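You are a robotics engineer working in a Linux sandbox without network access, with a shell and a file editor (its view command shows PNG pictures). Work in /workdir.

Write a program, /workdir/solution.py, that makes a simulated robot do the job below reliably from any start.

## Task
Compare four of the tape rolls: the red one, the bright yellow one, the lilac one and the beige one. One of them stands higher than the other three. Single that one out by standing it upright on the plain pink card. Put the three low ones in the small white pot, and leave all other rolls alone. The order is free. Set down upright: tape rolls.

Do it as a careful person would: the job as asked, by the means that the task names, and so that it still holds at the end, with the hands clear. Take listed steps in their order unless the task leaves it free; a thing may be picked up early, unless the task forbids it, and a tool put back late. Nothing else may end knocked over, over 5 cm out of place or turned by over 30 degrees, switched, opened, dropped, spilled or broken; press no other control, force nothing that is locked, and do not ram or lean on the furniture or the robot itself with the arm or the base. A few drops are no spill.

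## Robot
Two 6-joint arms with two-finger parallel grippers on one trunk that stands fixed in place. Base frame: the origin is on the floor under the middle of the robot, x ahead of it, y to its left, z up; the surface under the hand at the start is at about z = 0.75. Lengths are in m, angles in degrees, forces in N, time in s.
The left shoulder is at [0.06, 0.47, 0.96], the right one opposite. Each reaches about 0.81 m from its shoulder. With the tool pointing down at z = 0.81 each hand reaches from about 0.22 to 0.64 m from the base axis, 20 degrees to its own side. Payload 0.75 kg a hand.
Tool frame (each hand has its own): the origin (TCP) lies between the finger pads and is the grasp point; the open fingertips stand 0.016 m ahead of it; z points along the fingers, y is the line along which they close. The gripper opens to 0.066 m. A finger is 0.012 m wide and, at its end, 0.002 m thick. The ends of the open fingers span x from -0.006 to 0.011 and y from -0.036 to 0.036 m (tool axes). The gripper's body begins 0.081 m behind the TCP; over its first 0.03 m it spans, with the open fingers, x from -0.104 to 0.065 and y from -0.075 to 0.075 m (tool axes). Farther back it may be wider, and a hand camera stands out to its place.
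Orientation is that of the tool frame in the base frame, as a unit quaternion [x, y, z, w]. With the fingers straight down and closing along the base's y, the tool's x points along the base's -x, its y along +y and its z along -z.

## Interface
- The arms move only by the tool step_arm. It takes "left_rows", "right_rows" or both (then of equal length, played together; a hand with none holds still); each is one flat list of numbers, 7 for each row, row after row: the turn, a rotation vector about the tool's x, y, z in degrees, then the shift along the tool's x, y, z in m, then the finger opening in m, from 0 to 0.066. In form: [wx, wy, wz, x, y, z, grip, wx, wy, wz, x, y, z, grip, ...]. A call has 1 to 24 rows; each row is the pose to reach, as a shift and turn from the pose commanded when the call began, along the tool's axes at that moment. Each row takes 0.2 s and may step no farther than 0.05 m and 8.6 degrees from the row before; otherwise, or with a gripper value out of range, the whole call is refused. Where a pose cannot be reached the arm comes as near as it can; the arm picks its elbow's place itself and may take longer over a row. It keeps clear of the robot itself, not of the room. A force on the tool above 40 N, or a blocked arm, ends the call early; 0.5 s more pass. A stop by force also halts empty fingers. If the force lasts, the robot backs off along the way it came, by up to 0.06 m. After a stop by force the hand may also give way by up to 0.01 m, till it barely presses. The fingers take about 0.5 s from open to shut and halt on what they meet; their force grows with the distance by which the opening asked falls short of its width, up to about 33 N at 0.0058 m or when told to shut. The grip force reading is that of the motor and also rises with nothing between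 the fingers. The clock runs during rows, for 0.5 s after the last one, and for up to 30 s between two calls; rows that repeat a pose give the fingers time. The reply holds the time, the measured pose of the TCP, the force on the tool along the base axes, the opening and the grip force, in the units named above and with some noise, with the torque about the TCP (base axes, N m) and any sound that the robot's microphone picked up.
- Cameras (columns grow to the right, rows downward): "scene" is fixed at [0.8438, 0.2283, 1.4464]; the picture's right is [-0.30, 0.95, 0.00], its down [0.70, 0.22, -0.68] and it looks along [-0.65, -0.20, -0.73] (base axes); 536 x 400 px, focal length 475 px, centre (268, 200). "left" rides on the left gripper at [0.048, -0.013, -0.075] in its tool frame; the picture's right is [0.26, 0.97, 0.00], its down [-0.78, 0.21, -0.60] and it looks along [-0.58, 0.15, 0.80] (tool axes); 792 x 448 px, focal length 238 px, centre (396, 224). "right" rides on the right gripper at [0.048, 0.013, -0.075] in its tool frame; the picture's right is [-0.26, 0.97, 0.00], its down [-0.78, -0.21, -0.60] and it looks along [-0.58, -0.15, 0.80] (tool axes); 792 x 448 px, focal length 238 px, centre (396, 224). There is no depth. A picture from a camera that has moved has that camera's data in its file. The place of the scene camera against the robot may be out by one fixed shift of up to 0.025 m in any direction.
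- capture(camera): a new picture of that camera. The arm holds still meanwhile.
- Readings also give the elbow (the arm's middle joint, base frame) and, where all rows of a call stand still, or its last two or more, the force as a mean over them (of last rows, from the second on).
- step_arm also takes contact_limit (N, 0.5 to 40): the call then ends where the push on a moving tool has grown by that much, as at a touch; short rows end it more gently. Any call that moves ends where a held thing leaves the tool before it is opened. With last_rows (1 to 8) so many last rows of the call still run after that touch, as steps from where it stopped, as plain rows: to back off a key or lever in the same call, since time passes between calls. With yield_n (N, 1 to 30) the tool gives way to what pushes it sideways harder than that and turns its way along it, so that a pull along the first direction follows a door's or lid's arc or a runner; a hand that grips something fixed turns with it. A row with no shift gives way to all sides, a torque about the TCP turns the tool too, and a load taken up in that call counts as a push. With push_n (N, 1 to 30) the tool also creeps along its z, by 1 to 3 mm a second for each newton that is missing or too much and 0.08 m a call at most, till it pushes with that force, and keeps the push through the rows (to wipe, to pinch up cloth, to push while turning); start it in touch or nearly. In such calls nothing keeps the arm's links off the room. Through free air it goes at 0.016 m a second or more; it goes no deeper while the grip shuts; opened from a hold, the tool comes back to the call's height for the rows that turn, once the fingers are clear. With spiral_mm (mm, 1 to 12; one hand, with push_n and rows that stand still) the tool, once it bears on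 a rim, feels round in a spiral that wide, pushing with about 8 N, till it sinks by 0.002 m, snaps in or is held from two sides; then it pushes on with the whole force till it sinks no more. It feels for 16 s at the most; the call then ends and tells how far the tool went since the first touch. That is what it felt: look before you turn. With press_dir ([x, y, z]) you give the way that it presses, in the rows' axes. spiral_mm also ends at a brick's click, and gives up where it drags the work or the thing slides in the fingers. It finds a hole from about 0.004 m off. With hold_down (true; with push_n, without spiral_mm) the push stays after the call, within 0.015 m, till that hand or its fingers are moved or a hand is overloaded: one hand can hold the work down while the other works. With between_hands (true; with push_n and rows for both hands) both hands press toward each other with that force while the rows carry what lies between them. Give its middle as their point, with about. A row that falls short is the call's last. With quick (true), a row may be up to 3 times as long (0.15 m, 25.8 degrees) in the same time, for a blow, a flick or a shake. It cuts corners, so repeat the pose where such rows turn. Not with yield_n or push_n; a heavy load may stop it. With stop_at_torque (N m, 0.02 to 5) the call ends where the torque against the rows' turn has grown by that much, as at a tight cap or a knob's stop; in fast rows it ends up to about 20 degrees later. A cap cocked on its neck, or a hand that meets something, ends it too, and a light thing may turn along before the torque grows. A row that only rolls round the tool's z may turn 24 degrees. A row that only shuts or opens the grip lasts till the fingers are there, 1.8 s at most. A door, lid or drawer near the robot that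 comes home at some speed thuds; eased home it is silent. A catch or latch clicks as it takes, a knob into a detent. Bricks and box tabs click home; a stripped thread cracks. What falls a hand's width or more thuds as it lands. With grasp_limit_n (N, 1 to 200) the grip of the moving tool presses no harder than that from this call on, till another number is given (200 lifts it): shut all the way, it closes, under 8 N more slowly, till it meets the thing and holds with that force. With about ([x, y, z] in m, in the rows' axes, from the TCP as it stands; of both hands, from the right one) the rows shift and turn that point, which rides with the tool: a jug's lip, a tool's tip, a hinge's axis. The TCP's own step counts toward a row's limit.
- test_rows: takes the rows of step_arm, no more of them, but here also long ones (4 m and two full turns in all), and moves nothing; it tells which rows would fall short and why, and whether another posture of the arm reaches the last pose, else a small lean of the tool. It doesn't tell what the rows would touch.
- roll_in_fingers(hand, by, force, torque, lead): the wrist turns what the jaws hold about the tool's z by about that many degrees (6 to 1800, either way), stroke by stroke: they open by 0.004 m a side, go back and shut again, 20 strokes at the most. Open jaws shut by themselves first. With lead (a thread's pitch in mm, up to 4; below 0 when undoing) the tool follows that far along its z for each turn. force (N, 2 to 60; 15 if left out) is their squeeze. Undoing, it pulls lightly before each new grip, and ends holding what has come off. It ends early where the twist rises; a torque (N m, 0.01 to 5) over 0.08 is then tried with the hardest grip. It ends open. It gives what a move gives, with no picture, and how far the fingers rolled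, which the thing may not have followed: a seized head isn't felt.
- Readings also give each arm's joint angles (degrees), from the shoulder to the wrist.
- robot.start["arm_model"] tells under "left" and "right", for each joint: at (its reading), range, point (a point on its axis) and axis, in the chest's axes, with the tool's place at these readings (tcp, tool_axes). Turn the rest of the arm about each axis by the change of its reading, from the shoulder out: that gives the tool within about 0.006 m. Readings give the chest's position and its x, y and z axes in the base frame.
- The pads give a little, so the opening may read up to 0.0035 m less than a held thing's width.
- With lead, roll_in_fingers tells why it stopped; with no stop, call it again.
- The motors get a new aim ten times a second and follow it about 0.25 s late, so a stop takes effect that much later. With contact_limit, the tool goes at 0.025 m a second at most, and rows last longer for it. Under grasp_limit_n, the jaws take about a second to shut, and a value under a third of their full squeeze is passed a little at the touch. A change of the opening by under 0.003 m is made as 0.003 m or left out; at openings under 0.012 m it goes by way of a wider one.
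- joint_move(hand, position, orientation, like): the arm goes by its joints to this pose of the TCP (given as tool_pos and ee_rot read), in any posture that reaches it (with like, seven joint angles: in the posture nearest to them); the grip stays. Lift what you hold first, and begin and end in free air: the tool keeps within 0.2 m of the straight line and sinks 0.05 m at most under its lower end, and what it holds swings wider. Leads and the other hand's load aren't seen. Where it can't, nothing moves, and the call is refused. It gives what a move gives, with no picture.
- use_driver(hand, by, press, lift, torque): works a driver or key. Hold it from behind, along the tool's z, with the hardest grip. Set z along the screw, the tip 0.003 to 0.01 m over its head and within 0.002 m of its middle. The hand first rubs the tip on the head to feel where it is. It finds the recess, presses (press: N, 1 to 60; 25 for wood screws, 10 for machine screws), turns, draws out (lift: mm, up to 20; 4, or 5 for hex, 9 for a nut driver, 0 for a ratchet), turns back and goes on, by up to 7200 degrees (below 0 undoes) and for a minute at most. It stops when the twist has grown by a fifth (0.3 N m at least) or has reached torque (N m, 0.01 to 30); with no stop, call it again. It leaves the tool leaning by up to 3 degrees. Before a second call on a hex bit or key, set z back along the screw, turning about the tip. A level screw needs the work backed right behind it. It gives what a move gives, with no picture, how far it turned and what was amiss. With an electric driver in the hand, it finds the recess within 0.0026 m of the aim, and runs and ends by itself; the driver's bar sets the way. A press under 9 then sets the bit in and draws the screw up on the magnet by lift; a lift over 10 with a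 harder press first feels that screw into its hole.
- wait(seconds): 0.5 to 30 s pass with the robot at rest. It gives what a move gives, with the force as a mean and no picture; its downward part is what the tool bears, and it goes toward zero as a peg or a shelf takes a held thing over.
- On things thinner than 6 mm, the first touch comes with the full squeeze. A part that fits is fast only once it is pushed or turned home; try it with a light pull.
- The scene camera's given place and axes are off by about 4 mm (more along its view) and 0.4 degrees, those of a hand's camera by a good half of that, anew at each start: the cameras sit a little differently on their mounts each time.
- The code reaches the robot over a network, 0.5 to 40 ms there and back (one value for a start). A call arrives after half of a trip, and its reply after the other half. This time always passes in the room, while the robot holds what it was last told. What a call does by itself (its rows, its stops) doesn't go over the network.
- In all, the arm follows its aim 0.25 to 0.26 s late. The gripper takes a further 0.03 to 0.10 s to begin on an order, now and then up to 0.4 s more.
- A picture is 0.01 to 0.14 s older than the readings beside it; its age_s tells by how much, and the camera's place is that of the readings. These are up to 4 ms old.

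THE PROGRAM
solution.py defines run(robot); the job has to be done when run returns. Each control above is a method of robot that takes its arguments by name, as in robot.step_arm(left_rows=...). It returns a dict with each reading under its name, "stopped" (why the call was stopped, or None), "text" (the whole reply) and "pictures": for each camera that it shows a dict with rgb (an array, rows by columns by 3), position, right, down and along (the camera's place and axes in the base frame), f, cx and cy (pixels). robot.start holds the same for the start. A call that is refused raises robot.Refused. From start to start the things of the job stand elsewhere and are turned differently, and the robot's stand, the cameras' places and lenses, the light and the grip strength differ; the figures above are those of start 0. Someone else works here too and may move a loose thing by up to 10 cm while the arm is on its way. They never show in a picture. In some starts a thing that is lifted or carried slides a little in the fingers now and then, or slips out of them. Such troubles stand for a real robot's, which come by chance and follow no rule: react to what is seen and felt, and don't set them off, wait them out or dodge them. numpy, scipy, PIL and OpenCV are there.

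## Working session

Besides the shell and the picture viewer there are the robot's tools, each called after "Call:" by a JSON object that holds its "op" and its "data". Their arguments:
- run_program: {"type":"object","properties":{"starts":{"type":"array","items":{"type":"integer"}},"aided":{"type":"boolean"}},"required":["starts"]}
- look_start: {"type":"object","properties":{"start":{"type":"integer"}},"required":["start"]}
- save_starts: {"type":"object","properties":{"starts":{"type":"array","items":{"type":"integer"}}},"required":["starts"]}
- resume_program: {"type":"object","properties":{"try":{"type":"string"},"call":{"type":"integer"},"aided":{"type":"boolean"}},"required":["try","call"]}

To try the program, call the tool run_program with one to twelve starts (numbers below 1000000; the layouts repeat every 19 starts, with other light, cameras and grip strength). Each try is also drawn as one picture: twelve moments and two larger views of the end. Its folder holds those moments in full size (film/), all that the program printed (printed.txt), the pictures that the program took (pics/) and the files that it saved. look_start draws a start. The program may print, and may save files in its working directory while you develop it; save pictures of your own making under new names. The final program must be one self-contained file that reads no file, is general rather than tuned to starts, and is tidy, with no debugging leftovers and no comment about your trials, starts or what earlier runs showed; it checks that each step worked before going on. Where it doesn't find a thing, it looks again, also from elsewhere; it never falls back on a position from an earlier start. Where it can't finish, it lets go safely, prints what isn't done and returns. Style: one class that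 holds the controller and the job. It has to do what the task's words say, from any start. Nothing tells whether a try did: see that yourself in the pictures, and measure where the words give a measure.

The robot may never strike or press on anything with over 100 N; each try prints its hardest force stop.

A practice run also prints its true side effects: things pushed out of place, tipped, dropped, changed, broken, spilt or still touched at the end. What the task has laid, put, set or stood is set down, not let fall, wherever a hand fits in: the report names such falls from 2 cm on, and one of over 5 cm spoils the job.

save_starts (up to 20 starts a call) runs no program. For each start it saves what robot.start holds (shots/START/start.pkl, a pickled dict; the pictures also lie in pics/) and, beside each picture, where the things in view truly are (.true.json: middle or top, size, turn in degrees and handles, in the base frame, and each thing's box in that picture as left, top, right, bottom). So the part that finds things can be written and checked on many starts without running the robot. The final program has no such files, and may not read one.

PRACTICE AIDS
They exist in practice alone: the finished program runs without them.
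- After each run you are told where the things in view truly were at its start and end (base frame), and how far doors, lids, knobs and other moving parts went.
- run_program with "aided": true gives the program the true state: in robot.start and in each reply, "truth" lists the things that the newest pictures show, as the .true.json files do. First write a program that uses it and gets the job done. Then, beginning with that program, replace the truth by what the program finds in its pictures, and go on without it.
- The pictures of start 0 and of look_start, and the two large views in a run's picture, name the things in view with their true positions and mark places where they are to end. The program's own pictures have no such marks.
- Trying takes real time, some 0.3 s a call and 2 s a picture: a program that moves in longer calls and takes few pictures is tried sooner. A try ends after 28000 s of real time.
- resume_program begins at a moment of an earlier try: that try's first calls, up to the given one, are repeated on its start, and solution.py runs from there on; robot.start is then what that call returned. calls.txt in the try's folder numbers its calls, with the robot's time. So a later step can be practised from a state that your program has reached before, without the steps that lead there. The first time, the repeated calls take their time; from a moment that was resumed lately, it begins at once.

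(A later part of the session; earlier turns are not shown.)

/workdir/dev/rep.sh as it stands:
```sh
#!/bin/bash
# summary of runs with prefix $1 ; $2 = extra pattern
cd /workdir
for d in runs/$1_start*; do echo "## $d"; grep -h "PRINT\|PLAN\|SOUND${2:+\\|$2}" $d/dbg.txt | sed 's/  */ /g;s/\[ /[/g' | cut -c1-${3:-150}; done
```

Call:
{"op": "run_program", "data": {"starts": [1007,1008,1009,1010,1011,1012]}}

```text
start 1007: the program ran to its end; ended at 186 s after 163 calls; force stops 0; side effects: none; picture: runs/021_start1007/film.png
truly, at the start (base frame, m): wide map tape roll middle [0.292, 0.039, 0.772], turned 49.0 degrees; pink journalling card middle [0.487, 0.201, 0.75], turned 125.0 degrees; spare red tape roll middle [0.386, 0.235, 0.757], turned 92.0 degrees; white cup top [0.47, 0.05, 0.754], turned 77.0 degrees; spare lilac tape roll middle [0.279, -0.129, 0.757], turned -81.0 degrees; spare mustard tape roll middle [0.386, -0.082, 0.757], turned -62.0 degrees; small white pot middle [0.47, 0.05, 0.785], turned 77.0 degrees; curl of backing paper middle [0.616, 0.162, 0.753], its own corners [[0.645, 0.172, 0.75], [0.597, 0.135, 0.75], [0.597, 0.135, 0.756], [0.645, 0.172, 0.756]], 77% lying open; double-sided tape roll middle [0.588, -0.238, 0.754], turned 177.0 degrees; pen cap middle [0.549, 0.44, 0.756], turned -88.0 degrees; bead page marker middle [0.642, 0.079, 0.755], turned to 0.4 degrees (shut -100.0, open 100.0); small kraft tape roll middle [0.66, -0.123, 0.756], turned -168.0 degrees; bead page marker middle [0.643, 0.062, 0.755], turned to 0.4 degrees (shut -100.0, open 100.0); playground photo middle [0.661, -0.208, 0.751], its own corners [[0.599, -0.181, 0.751], [0.613, -0.256, 0.751], [0.723, -0.235, 0.751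], [0.709, -0.16, 0.751]], 100% lying open; botanical book page middle [0.658, -0.228, 0.75], its own corners [[0.57, -0.19, 0.75], [0.605, -0.308, 0.75], [0.747, -0.266, 0.75], [0.712, -0.148, 0.75]], 100% lying open
truly, at the end (base frame, m): wide map tape roll middle [0.489, 0.202, 0.773], turned 79.0 degrees; pink journalling card middle [0.487, 0.201, 0.75], turned 125.0 degrees; spare red tape roll middle [0.473, 0.049, 0.761], turned 84.0 degrees; white cup top [0.47, 0.05, 0.754], turned 77.0 degrees; spare lilac tape roll middle [0.474, 0.049, 0.776], turned -76.0 degrees; spare mustard tape roll middle [0.474, 0.053, 0.791], turned -6.0 degrees; pen cap middle [0.549, 0.44, 0.756], turned -88.0 degrees; black journal pen middle [0.547, 0.494, 0.755], turned -88.0 degrees; double-sided tape roll middle [0.588, -0.238, 0.754], turned 177.0 degrees; small white pot middle [0.47, 0.05, 0.785], turned 77.0 degrees
truly, parts that move: bead page marker turns from -100 (shut) to 100 (open) degrees: 0.4 at the start, 0.4 to 0.4 on the way, 0.4 at the end; bead page marker turns from -100 (shut) to 100 (open) degrees: 0.4 at the start, 0.4 to 0.4 on the way, 0.4 at the end; bead page marker turns from -100 (shut) to 100 (open) degrees: 0.4 at the start, 0.4 to 0.4 on the way, 0.4 at the end; squared page turns from 0 (shut) to 180 (open) degrees: 180 at the start, 180 to 180 on the way, 180 at the end; journal front cover turns from 0 (shut) to 180 (open) degrees: 180 at the start, 180 to 180 on the way, 180 at the end; checked page turns from 0 (shut) to 180 (open) degrees: -0 at the start, -0 to -0 on the way, -0 at the end; tea-stained page turns from 0 (shut) to 180 (open) degrees: -0 at the start, -0 to -0 on the way, -0 at the end; blue page turns from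 0 (shut) to 180 (open) degrees: -0 at the start, -0 to -0 on the way, -0 at the end
Heights in mm: lilac 15, red 15, yellow 15, beige 45

start 1008: the program ran to its end; ended at 137 s after 131 calls; force stops 0; side effects: none; picture: runs/021_start1008/film.png
truly, at the start (base frame, m): wide map tape roll middle [0.247, -0.049, 0.772], turned -84.0 degrees; pink journalling card middle [0.439, 0.224, 0.75], turned -3.0 degrees; spare red tape roll middle [0.285, 0.181, 0.757], turned 50.0 degrees; white cup top [0.419, -0.004, 0.754], turned -160.0 degrees; spare lilac tape roll middle [0.288, -0.277, 0.757], turned -67.0 degrees; spare mustard tape roll middle [0.318, -0.063, 0.757], turned 35.0 degrees; small white pot middle [0.419, -0.004, 0.785], turned -160.0 degrees; double-sided tape roll middle [0.538, -0.288, 0.754], turned 177.0 degrees; small kraft tape roll middle [0.61, -0.173, 0.756], turned -168.0 degrees; curl of backing paper middle [0.566, 0.112, 0.753], its own corners [[0.595, 0.122, 0.75], [0.547, 0.085, 0.75], [0.547, 0.085, 0.756], [0.595, 0.122, 0.756]], 77% lying open; bead page marker middle [0.593, 0.012, 0.755], turned to 0.4 degrees (shut -100.0, open 100.0); playground photo middle [0.611, -0.258, 0.751], its own corners [[0.549, -0.231, 0.751], [0.563, -0.306, 0.751], [0.673, -0.285, 0.751], [0.659, -0.21, 0.751]], 100% lying open; botanical book page middle [0.608, -0.278, 0.75], its own corners [[0.52, -0.24, 0.75], [0.555, -0.358, 0.75], [0.697, -0.316, 0.75], [0.662, -0.198, 0.75]], 100% lying open; black tape roll middle [0.669, -0.167, 0.756], turned 145.0 degrees; navy tape roll middle [0.665, -0.244, 0.757], turned -74.0 degrees
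truly, at the end (base frame, m): wide map tape roll middle [0.44, 0.224, 0.773], turned -53.0 degrees; pink journalling card middle [0.439, 0.224, 0.75], turned -3.0 degrees; spare red tape roll middle [0.423, -0.002, 0.791], turned 41.0 degrees; white cup top [0.419, -0.004, 0.754], turned -160.0 degrees; spare mustard tape roll middle [0.424, 0.0, 0.776], turned 60.0 degrees; pen cap middle [0.499, 0.39, 0.756], turned -88.0 degrees; black journal pen middle [0.497, 0.444, 0.755], turned -88.0 degrees; double-sided tape roll middle [0.538, -0.288, 0.754], turned 177.0 degrees; meadow sticker photo middle [0.566, 0.473, 0.751], turned -90.0 degrees; botanical book page middle [0.608, -0.278, 0.75], its own corners [[0.52, -0.24, 0.75], [0.555, -0.358, 0.75], [0.697, -0.316, 0.75], [0.662, -0.198, 0.75]], 100% lying open; beach sticker photo middle [0.566, 0.557, 0.751], turned -90.0 degrees; playground photo middle [0.611, -0.258, 0.751], its own corners [[0.549, -0.231, 0.751], [0.563, -0.306, 0.751], [0.673, -0.285, 0.751], [0.659, -0.21, 0.751]], 100% lying open; poem page middle [0.635, -0.356, 0.751], its own corners [[0.583, -0.245, 0.751], [0.516, -0.385, 0.75], [0.687, -0.465, 0.763], [0.755, -0.328, 0.75]], 100% lying open; small white pot middle [0.419, -0.004, 0.785], turned -160.0 degrees
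truly, parts that move: bead page marker turns from -100 (shut) to 100 (open) degrees: 0.4 at the start, 0.4 to 0.4 on the way, 0.4 at the end; bead page marker turns from -100 (shut) to 100 (open) degrees: 0.4 at the start, 0.4 to 0.4 on the way, 0.4 at the end; bead page marker turns from -100 (shut) to 100 (open) degrees: 0.4 at the start, 0.4 to 0.4 on the way, 0.4 at the end; squared page turns from 0 (shut) to 180 (open) degrees: 180 at the start, 180 to 180 on the way, 180 at the end; journal front cover turns from 0 (shut) to 180 (open) degrees: 180 at the start, 180 to 180 on the way, 180 at the end; checked page turns from 0 (shut) to 180 (open) degrees: -0 at the start, -0 to -0 on the way, -0 at the end; tea-stained page turns from 0 (shut) to 180 (open) degrees: -0 at the start, -0 to -0 on the way, -0 at the end; blue page turns from 0 (shut) to 180 (open) degrees: -0 at the start, -0 to -0 on the way, -0 at the end
Heights in mm: lilac 14, red 15, yellow 15, beige 45

start 1009: the program ran to its end; ended at 139 s after 141 calls; force stops 0; side effects: none; picture: runs/021_start1009/film.png
truly, at the start (base frame, m): wide map tape roll middle [0.285, 0.01, 0.772], turned -164.0 degrees; pink journalling card middle [0.401, 0.208, 0.75], turned -63.0 degrees; spare red tape roll middle [0.305, 0.115, 0.757], turned -115.0 degrees; white cup top [0.401, 0.023, 0.754], turned 152.0 degrees; spare lilac tape roll middle [0.379, -0.156, 0.757], turned 108.0 degrees; spare mustard tape roll middle [0.255, -0.094, 0.757], turned -137.0 degrees; small white pot middle [0.401, 0.023, 0.785], turned 152.0 degrees; double-sided tape roll middle [0.538, -0.288, 0.754], turned 177.0 degrees; small kraft tape roll middle [0.61, -0.173, 0.756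], turned -168.0 degrees; bead page marker middle [0.593, 0.012, 0.755], turned to 0.4 degrees (shut -100.0, open 100.0); bead page marker middle [0.592, 0.029, 0.755], turned to 0.4 degrees (shut -100.0, open 100.0); playground photo middle [0.611, -0.258, 0.751], its own corners [[0.549, -0.231, 0.751], [0.563, -0.306, 0.751], [0.673, -0.285, 0.751], [0.659, -0.21, 0.751]], 100% lying open; botanical book page middle [0.608, -0.278, 0.75], its own corners [[0.52, -0.24, 0.75], [0.555, -0.358, 0.75], [0.697, -0.316, 0.75], [0.662, -0.198, 0.75]], 100% lying open; black tape roll middle [0.669, -0.167, 0.756], turned 145.0 degrees; curl of backing paper middle [0.566, 0.112, 0.753], its own corners [[0.595, 0.122, 0.75], [0.547, 0.085, 0.75], [0.547, 0.085, 0.756], [0.595, 0.122, 0.756]], 77% lying open; navy tape roll middle [0.665, -0.244, 0.757], turned -74.0 degrees
truly, at the end (base frame, m): wide map tape roll middle [0.401, 0.204, 0.773], turned -164.0 degrees; pink journalling card middle [0.402, 0.207, 0.75], turned -63.0 degrees; spare red tape roll middle [0.402, 0.024, 0.761], turned -110.0 degrees; white cup top [0.4, 0.023, 0.754], turned 153.0 degrees; spare lilac tape roll middle [0.405, 0.022, 0.791], turned 123.0 degrees; spare mustard tape roll middle [0.403, 0.022, 0.776], turned -109.0 degrees; pen cap middle [0.499, 0.39, 0.756], turned -88.0 degrees; black journal pen middle [0.497, 0.444, 0.755], turned -88.0 degrees; double-sided tape roll middle [0.538, -0.288, 0.754], turned 177.0 degrees; meadow sticker photo middle [0.566, 0.473, 0.751], turned -90.0 degrees; small white pot middle [0.4, 0.023, 0.785], turned 153.0 degrees; botanical book page middle [0.608, -0.278, 0.75], its own corners [[0.52, -0.24, 0.75], [0.555, -0.358, 0.75], [0.697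, -0.316, 0.75], [0.662, -0.198, 0.75]], 100% lying open; beach sticker photo middle [0.566, 0.557, 0.751], turned -90.0 degrees; playground photo middle [0.611, -0.258, 0.751], its own corners [[0.549, -0.231, 0.751], [0.563, -0.306, 0.751], [0.673, -0.285, 0.751], [0.659, -0.21, 0.751]], 100% lying open; poem page middle [0.635, -0.356, 0.751], its own corners [[0.583, -0.245, 0.751], [0.516, -0.385, 0.75], [0.687, -0.465, 0.763], [0.755, -0.328, 0.75]], 100% lying open
truly, parts that move: bead page marker turns from -100 (shut) to 100 (open) degrees: 0.4 at the start, 0.4 to 0.4 on the way, 0.4 at the end; bead page marker turns from -100 (shut) to 100 (open) degrees: 0.4 at the start, 0.4 to 0.4 on the way, 0.4 at the end; squared page turns from 0 (shut) to 180 (open) degrees: 180 at the start, 180 to 180 on the way, 180 at the end; journal front cover turns from 0 (shut) to 180 (open) degrees: 180 at the start, 180 to 180 on the way, 180 at the end; checked page turns from 0 (shut) to 180 (open) degrees: -0 at the start, -0 to -0 on the way, -0 at the end; tea-stained page turns from 0 (shut) to 180 (open) degrees: -0 at the start, -0 to -0 on the way, -0 at the end; blue page turns from 0 (shut) to 180 (open) degrees: -0 at the start, -0 to -0 on the way, -0 at the end
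Heights in mm: lilac 15, red 15, yellow 16, beige 46

start 1010: the program ran to its end; ended at 169 s after 145 calls; force stops 0; side effects: none; picture: runs/021_start1010/film.png
truly, at the start (base frame, m): wide map tape roll middle [0.329, 0.092, 0.772], turned 3.0 degrees; pink journalling card middle [0.54, 0.135, 0.75], turned 116.0 degrees; spare red tape roll middle [0.333, -0.001, 0.757], turned 133.0 degrees; white cup top [0.521, -0.014, 0.754], turned 159.0 degrees; spare lilac tape roll middle [0.425, -0.135, 0.757], turned -92.0 degrees; spare mustard tape roll middle [0.343, -0.153, 0.757], turned 132.0 degrees; small white pot middle [0.521, -0.014, 0.785], turned 159.0 degrees; double-sided tape roll middle [0.638, -0.338, 0.754], turned 177.0 degrees; pen cap middle [0.599, 0.34, 0.756], turned -88.0 degrees; small kraft tape roll middle [0.71, -0.224, 0.756], turned -168.0 degrees; bead page marker middle [0.693, -0.038, 0.755], turned to 0.4 degrees (shut -100.0, open 100.0); curl of backing paper middle [0.666, 0.062, 0.753], its own corners [[0.695, 0.072, 0.75], [0.647, 0.035, 0.75], [0.647, 0.035, 0.756], [0.695, 0.072, 0.756]], 77% lying open; bead page marker middle [0.692, -0.021, 0.755], turned to 0.4 degrees (shut -100.0, open 100.0); playground photo middle [0.711, -0.308, 0.751], its own corners [[0.649, -0.281, 0.751], [0.663, -0.356, 0.751], [0.773, -0.335, 0.751], [0.759, -0.26, 0.751]], 100% lying open; botanical book page middle [0.708, -0.328, 0.75], its own corners [[0.62, -0.29, 0.75], [0.655, -0.408, 0.75], [0.797, -0.366, 0.75], [0.762, -0.248, 0.75]], 100% lying open; black journal pen middle [0.597, 0.394, 0.755], turned -88.0 degrees
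truly, at the end (base frame, m): wide map tape roll middle [0.543, 0.132, 0.773], turned -6.0 degrees; pink journalling card middle [0.541, 0.134, 0.75], turned 116.0 degrees; spare red tape roll middle [0.527, -0.015, 0.791], turned 128.0 degrees; white cup top [0.521, -0.014, 0.754], turned 161.0 degrees; spare lilac tape roll middle [0.52, -0.007, 0.776], turned -30.0 degrees; pen cap middle [0.599, 0.34, 0.756], turned -88.0 degrees; black journal pen middle [0.597, 0.394, 0.755], turned -88.0 degrees; double-sided tape roll middle [0.638, -0.338, 0.754], turned 177.0 degrees
truly, parts that move: bead page marker turns from -100 (shut) to 100 (open) degrees: 0.4 at the start, 0.4 to 0.4 on the way, 0.4 at the end; bead page marker turns from -100 (shut) to 100 (open) degrees: 0.4 at the start, 0.4 to 0.4 on the way, 0.4 at the end; squared page turns from 0 (shut) to 180 (open) degrees: 180 at the start, 180 to 180 on the way, 180 at the end; journal front cover turns from 0 (shut) to 180 (open) degrees: 180 at the start, 180 to 180 on the way, 180 at the end; checked page turns from 0 (shut) to 180 (open) degrees: -0 at the start, -0 to -0 on the way, -0 at the end; tea-stained page turns from 0 (shut) to 180 (open) degrees: -0 at the start, -0 to -0 on the way, -0 at the end; blue page turns from 0 (shut) to 180 (open) degrees: -0 at the start, -0 to -0 on the way, -0 at the end
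Heights in mm: lilac 14, red 15, yellow 15, beige 44
Trouble with the lilac roll: the right hand no longer gets to the pot.

start 1011: the program ran to its end; ended at 162 s after 141 calls; force stops 0; side effects: none; picture: runs/021_start1011/film.png
truly, at the start (base frame, m): wide map tape roll middle [0.313, 0.059, 0.772], turned -60.0 degrees; pink journalling card middle [0.366, 0.165, 0.75], turned -86.0 degrees; spare red tape roll middle [0.463, 0.162, 0.757], turned -137.0 degrees; white cup top [0.475, -0.103, 0.754], turned -174.0 degrees; spare lilac tape roll middle [0.349, -0.145, 0.757], turned -58.0 degrees; spare mustard tape roll middle [0.447, 0.009, 0.757], turned -77.0 degrees; small white pot middle [0.475, -0.103, 0.785], turned -174.0 degrees; double-sided tape roll middle [0.588, -0.288, 0.754], turned 177.0 degrees; small kraft tape roll middle [0.66, -0.173, 0.756], turned -168.0 degrees; curl of backing paper middle [0.616, 0.112, 0.753], its own corners [[0.645, 0.122, 0.75], [0.597, 0.085, 0.75], [0.597, 0.085, 0.756], [0.645, 0.122, 0.756]], 77% lying open; bead page marker middle [0.643, 0.013, 0.755], turned to 0.4 degrees (shut -100.0, open 100.0); bead page marker middle [0.642, 0.029, 0.755], turned to 0.4 degrees (shut -100.0, open 100.0); playground photo middle [0.661, -0.258, 0.751], its own corners [[0.599, -0.23, 0.751], [0.613, -0.306, 0.751], [0.723, -0.285, 0.751], [0.709, -0.21, 0.751]], 100% lying open; botanical book page middle [0.658, -0.278, 0.75], its own corners [[0.57, -0.24, 0.75], [0.605, -0.358, 0.75], [0.747, -0.316, 0.75], [0.712, -0.198, 0.75]], 100% lying open
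truly, at the end (base frame, m): wide map tape roll middle [0.365, 0.162, 0.773], turned -46.0 degrees; pink journalling card middle [0.366, 0.165, 0.75], turned -85.0 degrees; spare red tape roll middle [0.478, -0.106, 0.791], turned -167.0 degrees; white cup top [0.475, -0.103, 0.754], turned -174.0 degrees; spare mustard tape roll middle [0.479, -0.104, 0.776], turned -73.0 degrees; pen cap middle [0.549, 0.39, 0.756], turned -88.0 degrees; black journal pen middle [0.547, 0.444, 0.755], turned -88.0 degrees; small white pot middle [0.475, -0.103, 0.785], turned -174.0 degrees; double-sided tape roll middle [0.588, -0.288, 0.754], turned 177.0 degrees; meadow sticker photo middle [0.616, 0.473, 0.751], turned -90.0 degrees
truly, parts that move: bead page marker turns from -100 (shut) to 100 (open) degrees: 0.4 at the start, 0.4 to 0.4 on the way, 0.4 at the end; bead page marker turns from -100 (shut) to 100 (open) degrees: 0.4 at the start, 0.4 to 0.4 on the way, 0.4 at the end; bead page marker turns from -100 (shut) to 100 (open) degrees: 0.4 at the start, 0.4 to 0.4 on the way, 0.4 at the end; squared page turns from 0 (shut) to 180 (open) degrees: 180 at the start, 180 to 180 on the way, 180 at the end; journal front cover turns from 0 (shut) to 180 (open) degrees: 180 at the start, 180 to 180 on the way, 180 at the end; checked page turns from 0 (shut) to 180 (open) degrees: -0 at the start, -0 to -0 on the way, -0 at the end; tea-stained page turns from 0 (shut) to 180 (open) degrees: -0 at the start, -0 to -0 on the way, -0 at the end; blue page turns from 0 (shut) to 180 (open) degrees: -0 at the start, -0 to -0 on the way, -0 at the end
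Heights in mm: lilac 15, red 15, yellow 15, beige 44

start 1012: the program ran to its end; ended at 168 s after 144 calls; force stops 0; side effects: none; picture: runs/021_start1012/film.png
truly, at the start (base frame, m): wide map tape roll middle [0.375, -0.003, 0.772], turned -73.0 degrees; pink journalling card middle [0.466, 0.144, 0.75], turned 124.0 degrees; spare red tape roll middle [0.374, 0.195, 0.757], turned 105.0 degrees; white cup top [0.495, -0.16, 0.754], turned 85.0 degrees; spare lilac tape roll middle [0.416, -0.288, 0.757], turned -66.0 degrees; spare mustard tape roll middle [0.325, -0.086, 0.757], turned 24.0 degrees; small white pot middle [0.495, -0.16, 0.785], turned 85.0 degrees; curl of backing paper middle [0.616, 0.112, 0.753], its own corners [[0.645, 0.122, 0.75], [0.597, 0.085, 0.75], [0.597, 0.085, 0.756], [0.645, 0.122, 0.756]], 77% lying open; bead page marker middle [0.642, 0.029, 0.755], turned to 0.4 degrees (shut -100.0, open 100.0); bead page marker middle [0.643, 0.013, 0.755], turned to 0.4 degrees (shut -100.0, open 100.0); pen cap middle [0.549, 0.39, 0.756], turned -88.0 degrees
truly, at the end (base frame, m): wide map tape roll middle [0.464, 0.145, 0.773], turned -56.0 degrees; pink journalling card middle [0.467, 0.143, 0.75], turned 124.0 degrees; spare red tape roll middle [0.498, -0.166, 0.791], turned 49.0 degrees; white cup top [0.495, -0.16, 0.754], turned 85.0 degrees; pen cap middle [0.549, 0.39, 0.756], turned -88.0 degrees; small white pot middle [0.495, -0.16, 0.785], turned 85.0 degrees; double-sided tape roll middle [0.588, -0.288, 0.754], turned 177.0 degrees; meadow sticker photo middle [0.616, 0.473, 0.751], turned -90.0 degrees
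truly, parts that move: bead page marker turns from -100 (shut) to 100 (open) degrees: 0.4 at the start, 0.4 to 0.4 on the way, 0.4 at the end; bead page marker turns from -100 (shut) to 100 (open) degrees: 0.4 at the start, 0.4 to 0.4 on the way, 0.4 at the end; bead page marker turns from -100 (shut) to 100 (open) degrees: 0.4 at the start, 0.4 to 0.4 on the way, 0.4 at the end; squared page turns from 0 (shut) to 180 (open) degrees: 180 at the start, 180 to 180 on the way, 180 at the end; journal front cover turns from 0 (shut) to 180 (open) degrees: 180 at the start, 180 to 180 on the way, 180 at the end; checked page turns from 0 (shut) to 180 (open) degrees: -0 at the start, -0 to -0 on the way, -0 at the end; tea-stained page turns from 0 (shut) to 180 (open) degrees: -0 at the start, -0 to -0 on the way, -0 at the end; blue page turns from 0 (shut) to 180 (open) degrees: -0 at the start, -0 to -0 on the way, -0 at the end
Heights in mm: lilac 15, red 15, yellow 15, beige 45
```

View /workdir/runs/021_start1010/film.png

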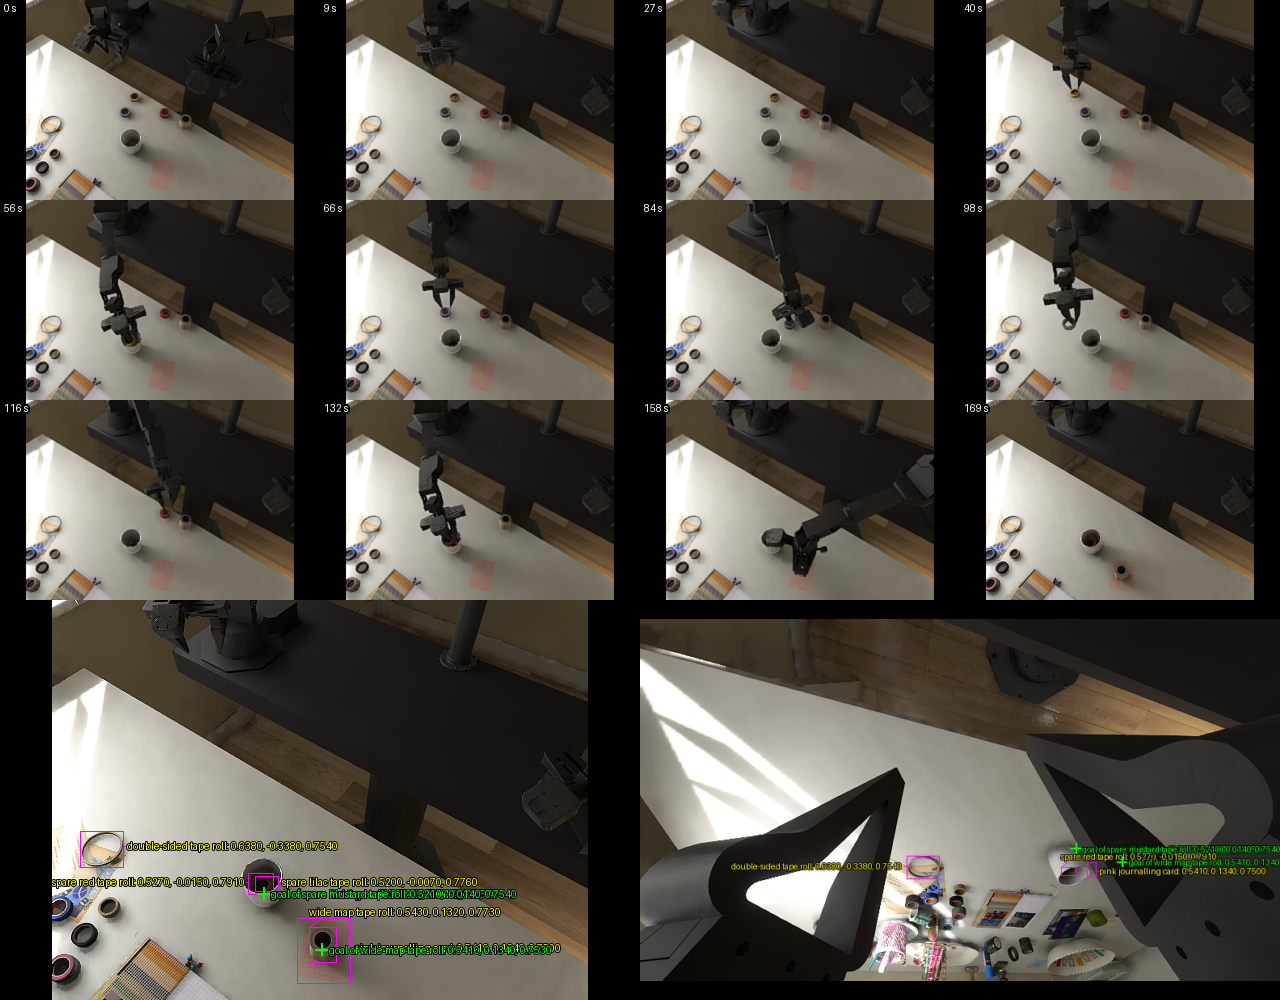

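```bash
cd /workdir && dev/rep.sh 021 "" 140; grep -n "BRING lilac" -A45 runs/021_start1010/dbg.txt | sed 's/  */ /g;s/\[ /[/g' | cut -c1-170 | head -70
```

```text
## runs/021_start1007
PRINT Heights in mm: lilac 15, red 15, yellow 15, beige 45
PLAN red left lean 10 side 1.0 pot [0.4717 0.0484 0.8182] cpu 0.01
PLAN lilac right lean 4 side -1.0 spot [0.37 0. 0.75] cpu 3.72
PLAN lilac left lean 10 side 1.0 pot [0.4711 0.0485 0.818 ] cpu 0.04
PLAN yellow right lean 4 side -1.0 spot [0.36 0. 0.75] cpu 0.08
PLAN yellow left lean 10 side 1.0 pot [0.4709 0.0489 0.8179] cpu 0.01
PLAN beige left lean 4 side 1.0 card [0.488 0.202 0.75 ] cpu 0.43
## runs/021_start1008
PRINT Heights in mm: lilac 14, red 15, yellow 15, beige 45
PLAN lilac right lean 10 side -1.0 pot [0.4194 -0.0037 0.8213] cpu 3.72
PLAN yellow right lean 10 side -1.0 pot [0.4205 -0.0068 0.8218] cpu 0.01
PLAN red left lean 12 side 1.0 pot [0.4203 -0.0092 0.8226] cpu 3.77
PLAN beige left lean 4 side 1.0 card [0.438 0.224 0.75 ] cpu 0.97
## runs/021_start1009
PRINT Heights in mm: lilac 15, red 15, yellow 16, beige 46
PLAN red left lean 4 side 1.0 pot [0.3967 0.0184 0.8185] cpu 0.00
PLAN yellow right lean 12 side -1.0 pot [0.3955 0.02 0.8184] cpu 3.97
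PLAN lilac right lean 12 side -1.0 pot [0.4021 0.0178 0.8206] cpu 0.02
PLAN beige left lean 4 side 1.0 card [0.4 0.198 0.75 ] cpu 3.34
## runs/021_start1010
PRINT Heights in mm: lilac 14, red 15, yellow 15, beige 44
PLAN yellow right lean 26 side -1.0 pot [0.5186 -0.0157 0.8208] cpu 0.04
PLAN lilac right lean 28 side -1.0 pot [0.5192 -0.0031 0.8195] cpu 0.04
PRINT Trouble with the lilac roll: the right hand no longer gets to the pot.
PLAN lilac right lean 28 side -1.0 pot [0.5189 -0.004 0.8224] cpu 0.04
PLAN red right lean 28 side -1.0 pot [0.5194 -0.0028 0.8194] cpu 0.10
PLAN beige left lean 8 side 1.0 card [0.54 0.134 0.75 ] cpu 0.01
## runs/021_start1011
PRINT Heights in mm: lilac 15, red 15, yellow 15, beige 44
PLAN lilac right lean 4 side -1.0 pot [0.4759 -0.1002 0.8195] cpu 0.00
PLAN yellow right lean 18 side -1.0 pot [0.4762 -0.1001 0.8198] cpu 0.03
PLAN red left lean 4 side 1.0 spot [0.38 0. 0.75] cpu 0.10
PLAN red right lean 4 side -1.0 pot [0.476 -0.1005 0.8194] cpu 0.00
PLAN beige left lean 4 side 1.0 card [0.364 0.168 0.75 ] cpu 3.27
## runs/021_start1012
PRINT Heights in mm: lilac 15, red 15, yellow 15, beige 45
PLAN lilac right lean 4 side -1.0 pot [0.4979 -0.1562 0.8167] cpu 0.00
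PLAN yellow right lean 4 side -1.0 pot [0.4971 -0.1564 0.8173] cpu 0.00
PLAN red left lean 4 side 1.0 spot [0.31 -0.05 0.75] cpu 3.48
PLAN red right lean 4 side -1.0 pot [0.4967 -0.1565 0.8172] cpu 3.52
PLAN beige left lean 4 side 1.0 card [0.468 0.148 0.75 ] cpu 0.00
78:=== BRING lilac pot 0
79-PLAN lilac right lean 28 side -1.0 pot [0.5192 -0.0031 0.8195] cpu 0.04
80-right t 63.5 goal [0.4289 -0.1379 0.8959] err [-1.3 1.1 4. ] [-0.1 0.1 0.1] F [7.1, 8.4, -5.0] w 0.066 elb 81.6 
81- PIC 19 right call 52
82- find lilac [0.4257 -0.1276 0.7636] h 0.0143 match 0.89 seen 1.00 col 1.00 skew [1.4 4.2 1.6] cpu 0.11
83-right t 66.3 goal [0.4129 -0.1148 0.8098] err [1.6 2.8 2.7] [0.1 -0.2 -0.5] F [1.2, 3.1, 5.1] w 0.0279 elb 107.6 
84- PIC 20 right call 54
85- find lilac [0.4189 -0.1209 0.766 ] h 0.0144 match 0.89 seen 1.00 col 1.00 skew [-0.4 2.1 -0.3] cpu 0.10
86-right t 67.6 goal [0.406 -0.1081 0.7922] err [-0.5 0.5 2.3] [0.1 -0.2 0.1] F [1.8, 2.0, 5.4] w 0.0279 elb 108.2 
87- PIC 21 right call 56
88- find lilac [0.4181 -0.1205 0.7659] h 0.0144 match 0.87 seen 0.88 col 1.00 skew [-0.5 1.9 -0.3] cpu 0.11
89-right t 69.3 goal [0.4052 -0.1078 0.7729] err [-0. 2.2 1. ] [-0.1 -0.3 -0. ] F [-6.5, -9.2, 6.9] w 0.0279 elb 107.8 
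90-GRIP right 0.0 -> 0.0083 t 70.3 
91-right t 71.4 goal [0.4066 -0.1044 0.7944] err [-0.3 1.3 -1.7] [-0.4 0. 0.1] F [2.0, 1.9, -10.3] w 0.0083 elb 107.1 
92- PIC 22 right call 60
93- held [2.2 -17.3 7.9] axis [-1.5 0.8] match 0.87 col 1.00 
94-right t 73.8 goal [0.5255 -0.0608 0.8954] err [0.3 0.9 -0.8] [-0.6 -0.2 -0.4] F [-16.8, -14.4, -1.9] w 0.0075 elb 67.5 
95- PIC 23 right call 62
96- held [1.8 -18.4 9.5] axis [-17.7 -14.4] match 0.83 col 1.00 
97- find pot [0.5179 -0.0018 0.8209] h 0.0700 match 0.68 seen 0.93 col 1.00 skew [0.8 2.9 1.9] cpu 0.71
98-PRINT Trouble with the lilac roll: the right hand no longer gets to the pot.
99:=== BRING lilac pot 1
100-right t 76.1 goal [0.5313 -0.0524 0.8958] err [0.3 0.9 -1.3] [-0.3 0. -0.5] F [-18.3, -16.1, -1.5] w 0.0075 elb 54.2 
101- PIC 24 right call 64
102- held [2. -18.1 9.4] axis [-13.9 -10.8] match 0.84 col 1.00 
103- find pot [0.5189 -0.004 0.8224] h 0.0700 match 0.68 seen 1.00 col 1.00 skew [1.1 3.2 2.6] cpu 0.62
104-right t 78.6 goal [0.4385 -0.0469 0.8959] err [0.5 -4. -3.2] [-0.9 0. -0.3] F [16.2, 18.8, -2.5] w 0.0075 elb 57.8 
105- PIC 25 right call 66
106- held [2.2 -17.9 8.6] axis [-2.3 -0. ] match 0.82 col 1.00 
107-right t 80.9 goal [0.3937 -0.0016 0.813 ] err [2.2 -0.6 1.4] [-0.3 -0.1 -0.3] F [1.4, 4.6, 4.1] w 0.0075 elb 56.0 
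108-right t 82.0 goal [0.3937 -0.0016 0.7846] err [0.3 -0.5 0.2] [-0.2 -0.1 -0.3] F [2.8, 3.8, 5.2] w 0.0075 elb 57.6 
109-right t 83.4 goal [0.3937 -0.0016 0.7726] err [-0.5 -0.8 -0.5] [-0.6 0.2 -0.3] F [-8.0, -10.7, 4.9] w 0.0075 elb 57.2 
110-RELEASE 
111-GRIP right 0.022 -> 0.0224 t 84.3 
112-right t 86.1 goal [0.3932 -0.0022 0.8659] err [-1.2 -1.5 -4.8] [-1.1 0.3 0. ] F [0.5, -1.1, -6.9] w 0.0224 elb 51.6 
113-PLAN lilac right lean 28 side -1.0 pot [0.5189 -0.004 0.8224] cpu 0.04
114-right t 87.8 goal [0.4037 -0.0183 0.8959] err [4.8 -0.8 1.7] [-0.5 -0.1 -0.4] F [4.8, 8.2, -4.4] w 0.066 elb 55.5 
115- PIC 26 right call 73
116- find lilac [0.4099 -0.0101 0.7632] h 0.0143 match 0.89 seen 1.00 col 1.00 skew [1.1 4.3 3.1] cpu 0.09
117-right t 90.5 goal [0.3951 0.0004 0.8094] err [0.6 3.3 1.1] [0.1 -0.1 -0.3] F [2.3, 2.9, 6.0] w 0.0281 elb 85.7 
118- PIC 27 right call 75
119- find lilac [0.4036 -0.0067 0.7654] h 0.0143 match 0.88 seen 1.00 col 1.00 skew [-0.3 2.3 0.8] cpu 0.09
120-right t 91.8 goal [0.3888 0.0037 0.7916] err [-3. 1.5 0.5] [-0.1 -0.2 -0.1] F [2.4, 2.2, 5.7] w 0.0281 elb 87.1 
121- PIC 28 right call 77
122- find lilac [0.4028 -0.0065 0.7654] h 0.0143 match 0.89 seen 0.83 col 1.00 skew [-0.5 2.2 0.6] cpu 0.09
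123-right t 93.3 goal [0.388 0.0039 0.7723] err [-0.8 1.4 0.7] [-0.3 -0.1 -0.1] F [-7.6, -9.4, 5.2] w 0.0281 elb 86.6 
124-GRIP right 0.0 -> 0.0087 t 94.2 
125-right t 95.4 goal [0.388 0.0052 0.7932] err [-0.4 1.5 2.8] [-0.4 -0. -0.4] F [0.5, -0.3, -8.1] w 0.0087 elb 86.0 
126- PIC 29 right call 81
127- held [1.7 -17. 6.9] axis [-0.1 0.5] match 0.91 col 1.00 
128-right t 98.1 goal [0.5263 -0.0607 0.8954] err [-0. 0.3 -0.3] [-0.2 0.1 0. ] F [-15.5, -13.4, -0.4] w 0.0087 elb 67.4 
129- PIC 30 right call 83
130- held [1.8 -17.3 7.4] axis [-0.6 0.6] match 0.93 col 1.00 
131- find pot [0.5178 -0.0018 0.8204] h 0.0700 match 0.65 seen 0.93 col 1.00 skew [0.9 2.7 2.2] cpu 0.68
132-right t 100.7 goal [0.5068 0.0038 0.8735] err [-1.1 -1.2 -6.7] [-0.7 0.7 -0. ] F [-18.0, -17.3, -1.1] w 0.0078 elb 52.9 
133- PIC 31 right call 85
134- held [2.4 -17.7 8.8] axis [4. -15.] match 0.82 col 1.00 
135- find pot [0.517 -0.0059 0.8172] h 0.0700 match 0.73 seen 0.69 col 1.00 skew [1.8 2.2 2.7] cpu 0.09
136-right t 101.8 goal [0.5044 -0.0022 0.8557] err [-1.1 0.6 0.1] [-0.5 0.3 -0.1] F [20.2, 19.6, -2.9] w 0.0078 elb 56.8 
137- PIC 32 right call 87
138- held [2.2 -17.5 8. ] axis [3.4 -15.6] match 0.90 col 1.00 
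139- find pot [0.5168 -0.0056 0.8165] h 0.0700 match 0.71 seen 0.71 col 1.00 skew [1.7 2.1 2.4] cpu 0.25
140-right t 103.4 goal [0.5104 0.0001 0.842 ] err [0.8 2.4 3.4] [0. -0.1 0. ] F [-17.4, -15.6, 2.8] w 0.0078 elb 53.8 
141-right t 104.5 goal [0.5104 0.0001 0.8317] err [-1.5 0.9 2.1] [-0. 0.2 0.1] F [2.0, 3.8, 5.0] w 0.0078 elb 55.2 
142-right t 105.7 goal [0.5104 0.0001 0.8213] err [-0.5 -0.5 -0.2] [-0.4 0.3 0.1] F [-5.0, -3.7, 4.8] w 0.0078 elb 55.3 
143-right t 106.6 goal [0.5104 0.0001 0.811 ] err [-0.6 -0.6 0.2] [-0.4 0.6 -0.1] F [-1.3, 0.3, 3.8] w 0.0078 elb 55.3 
144- PIC 33 right call 92
```

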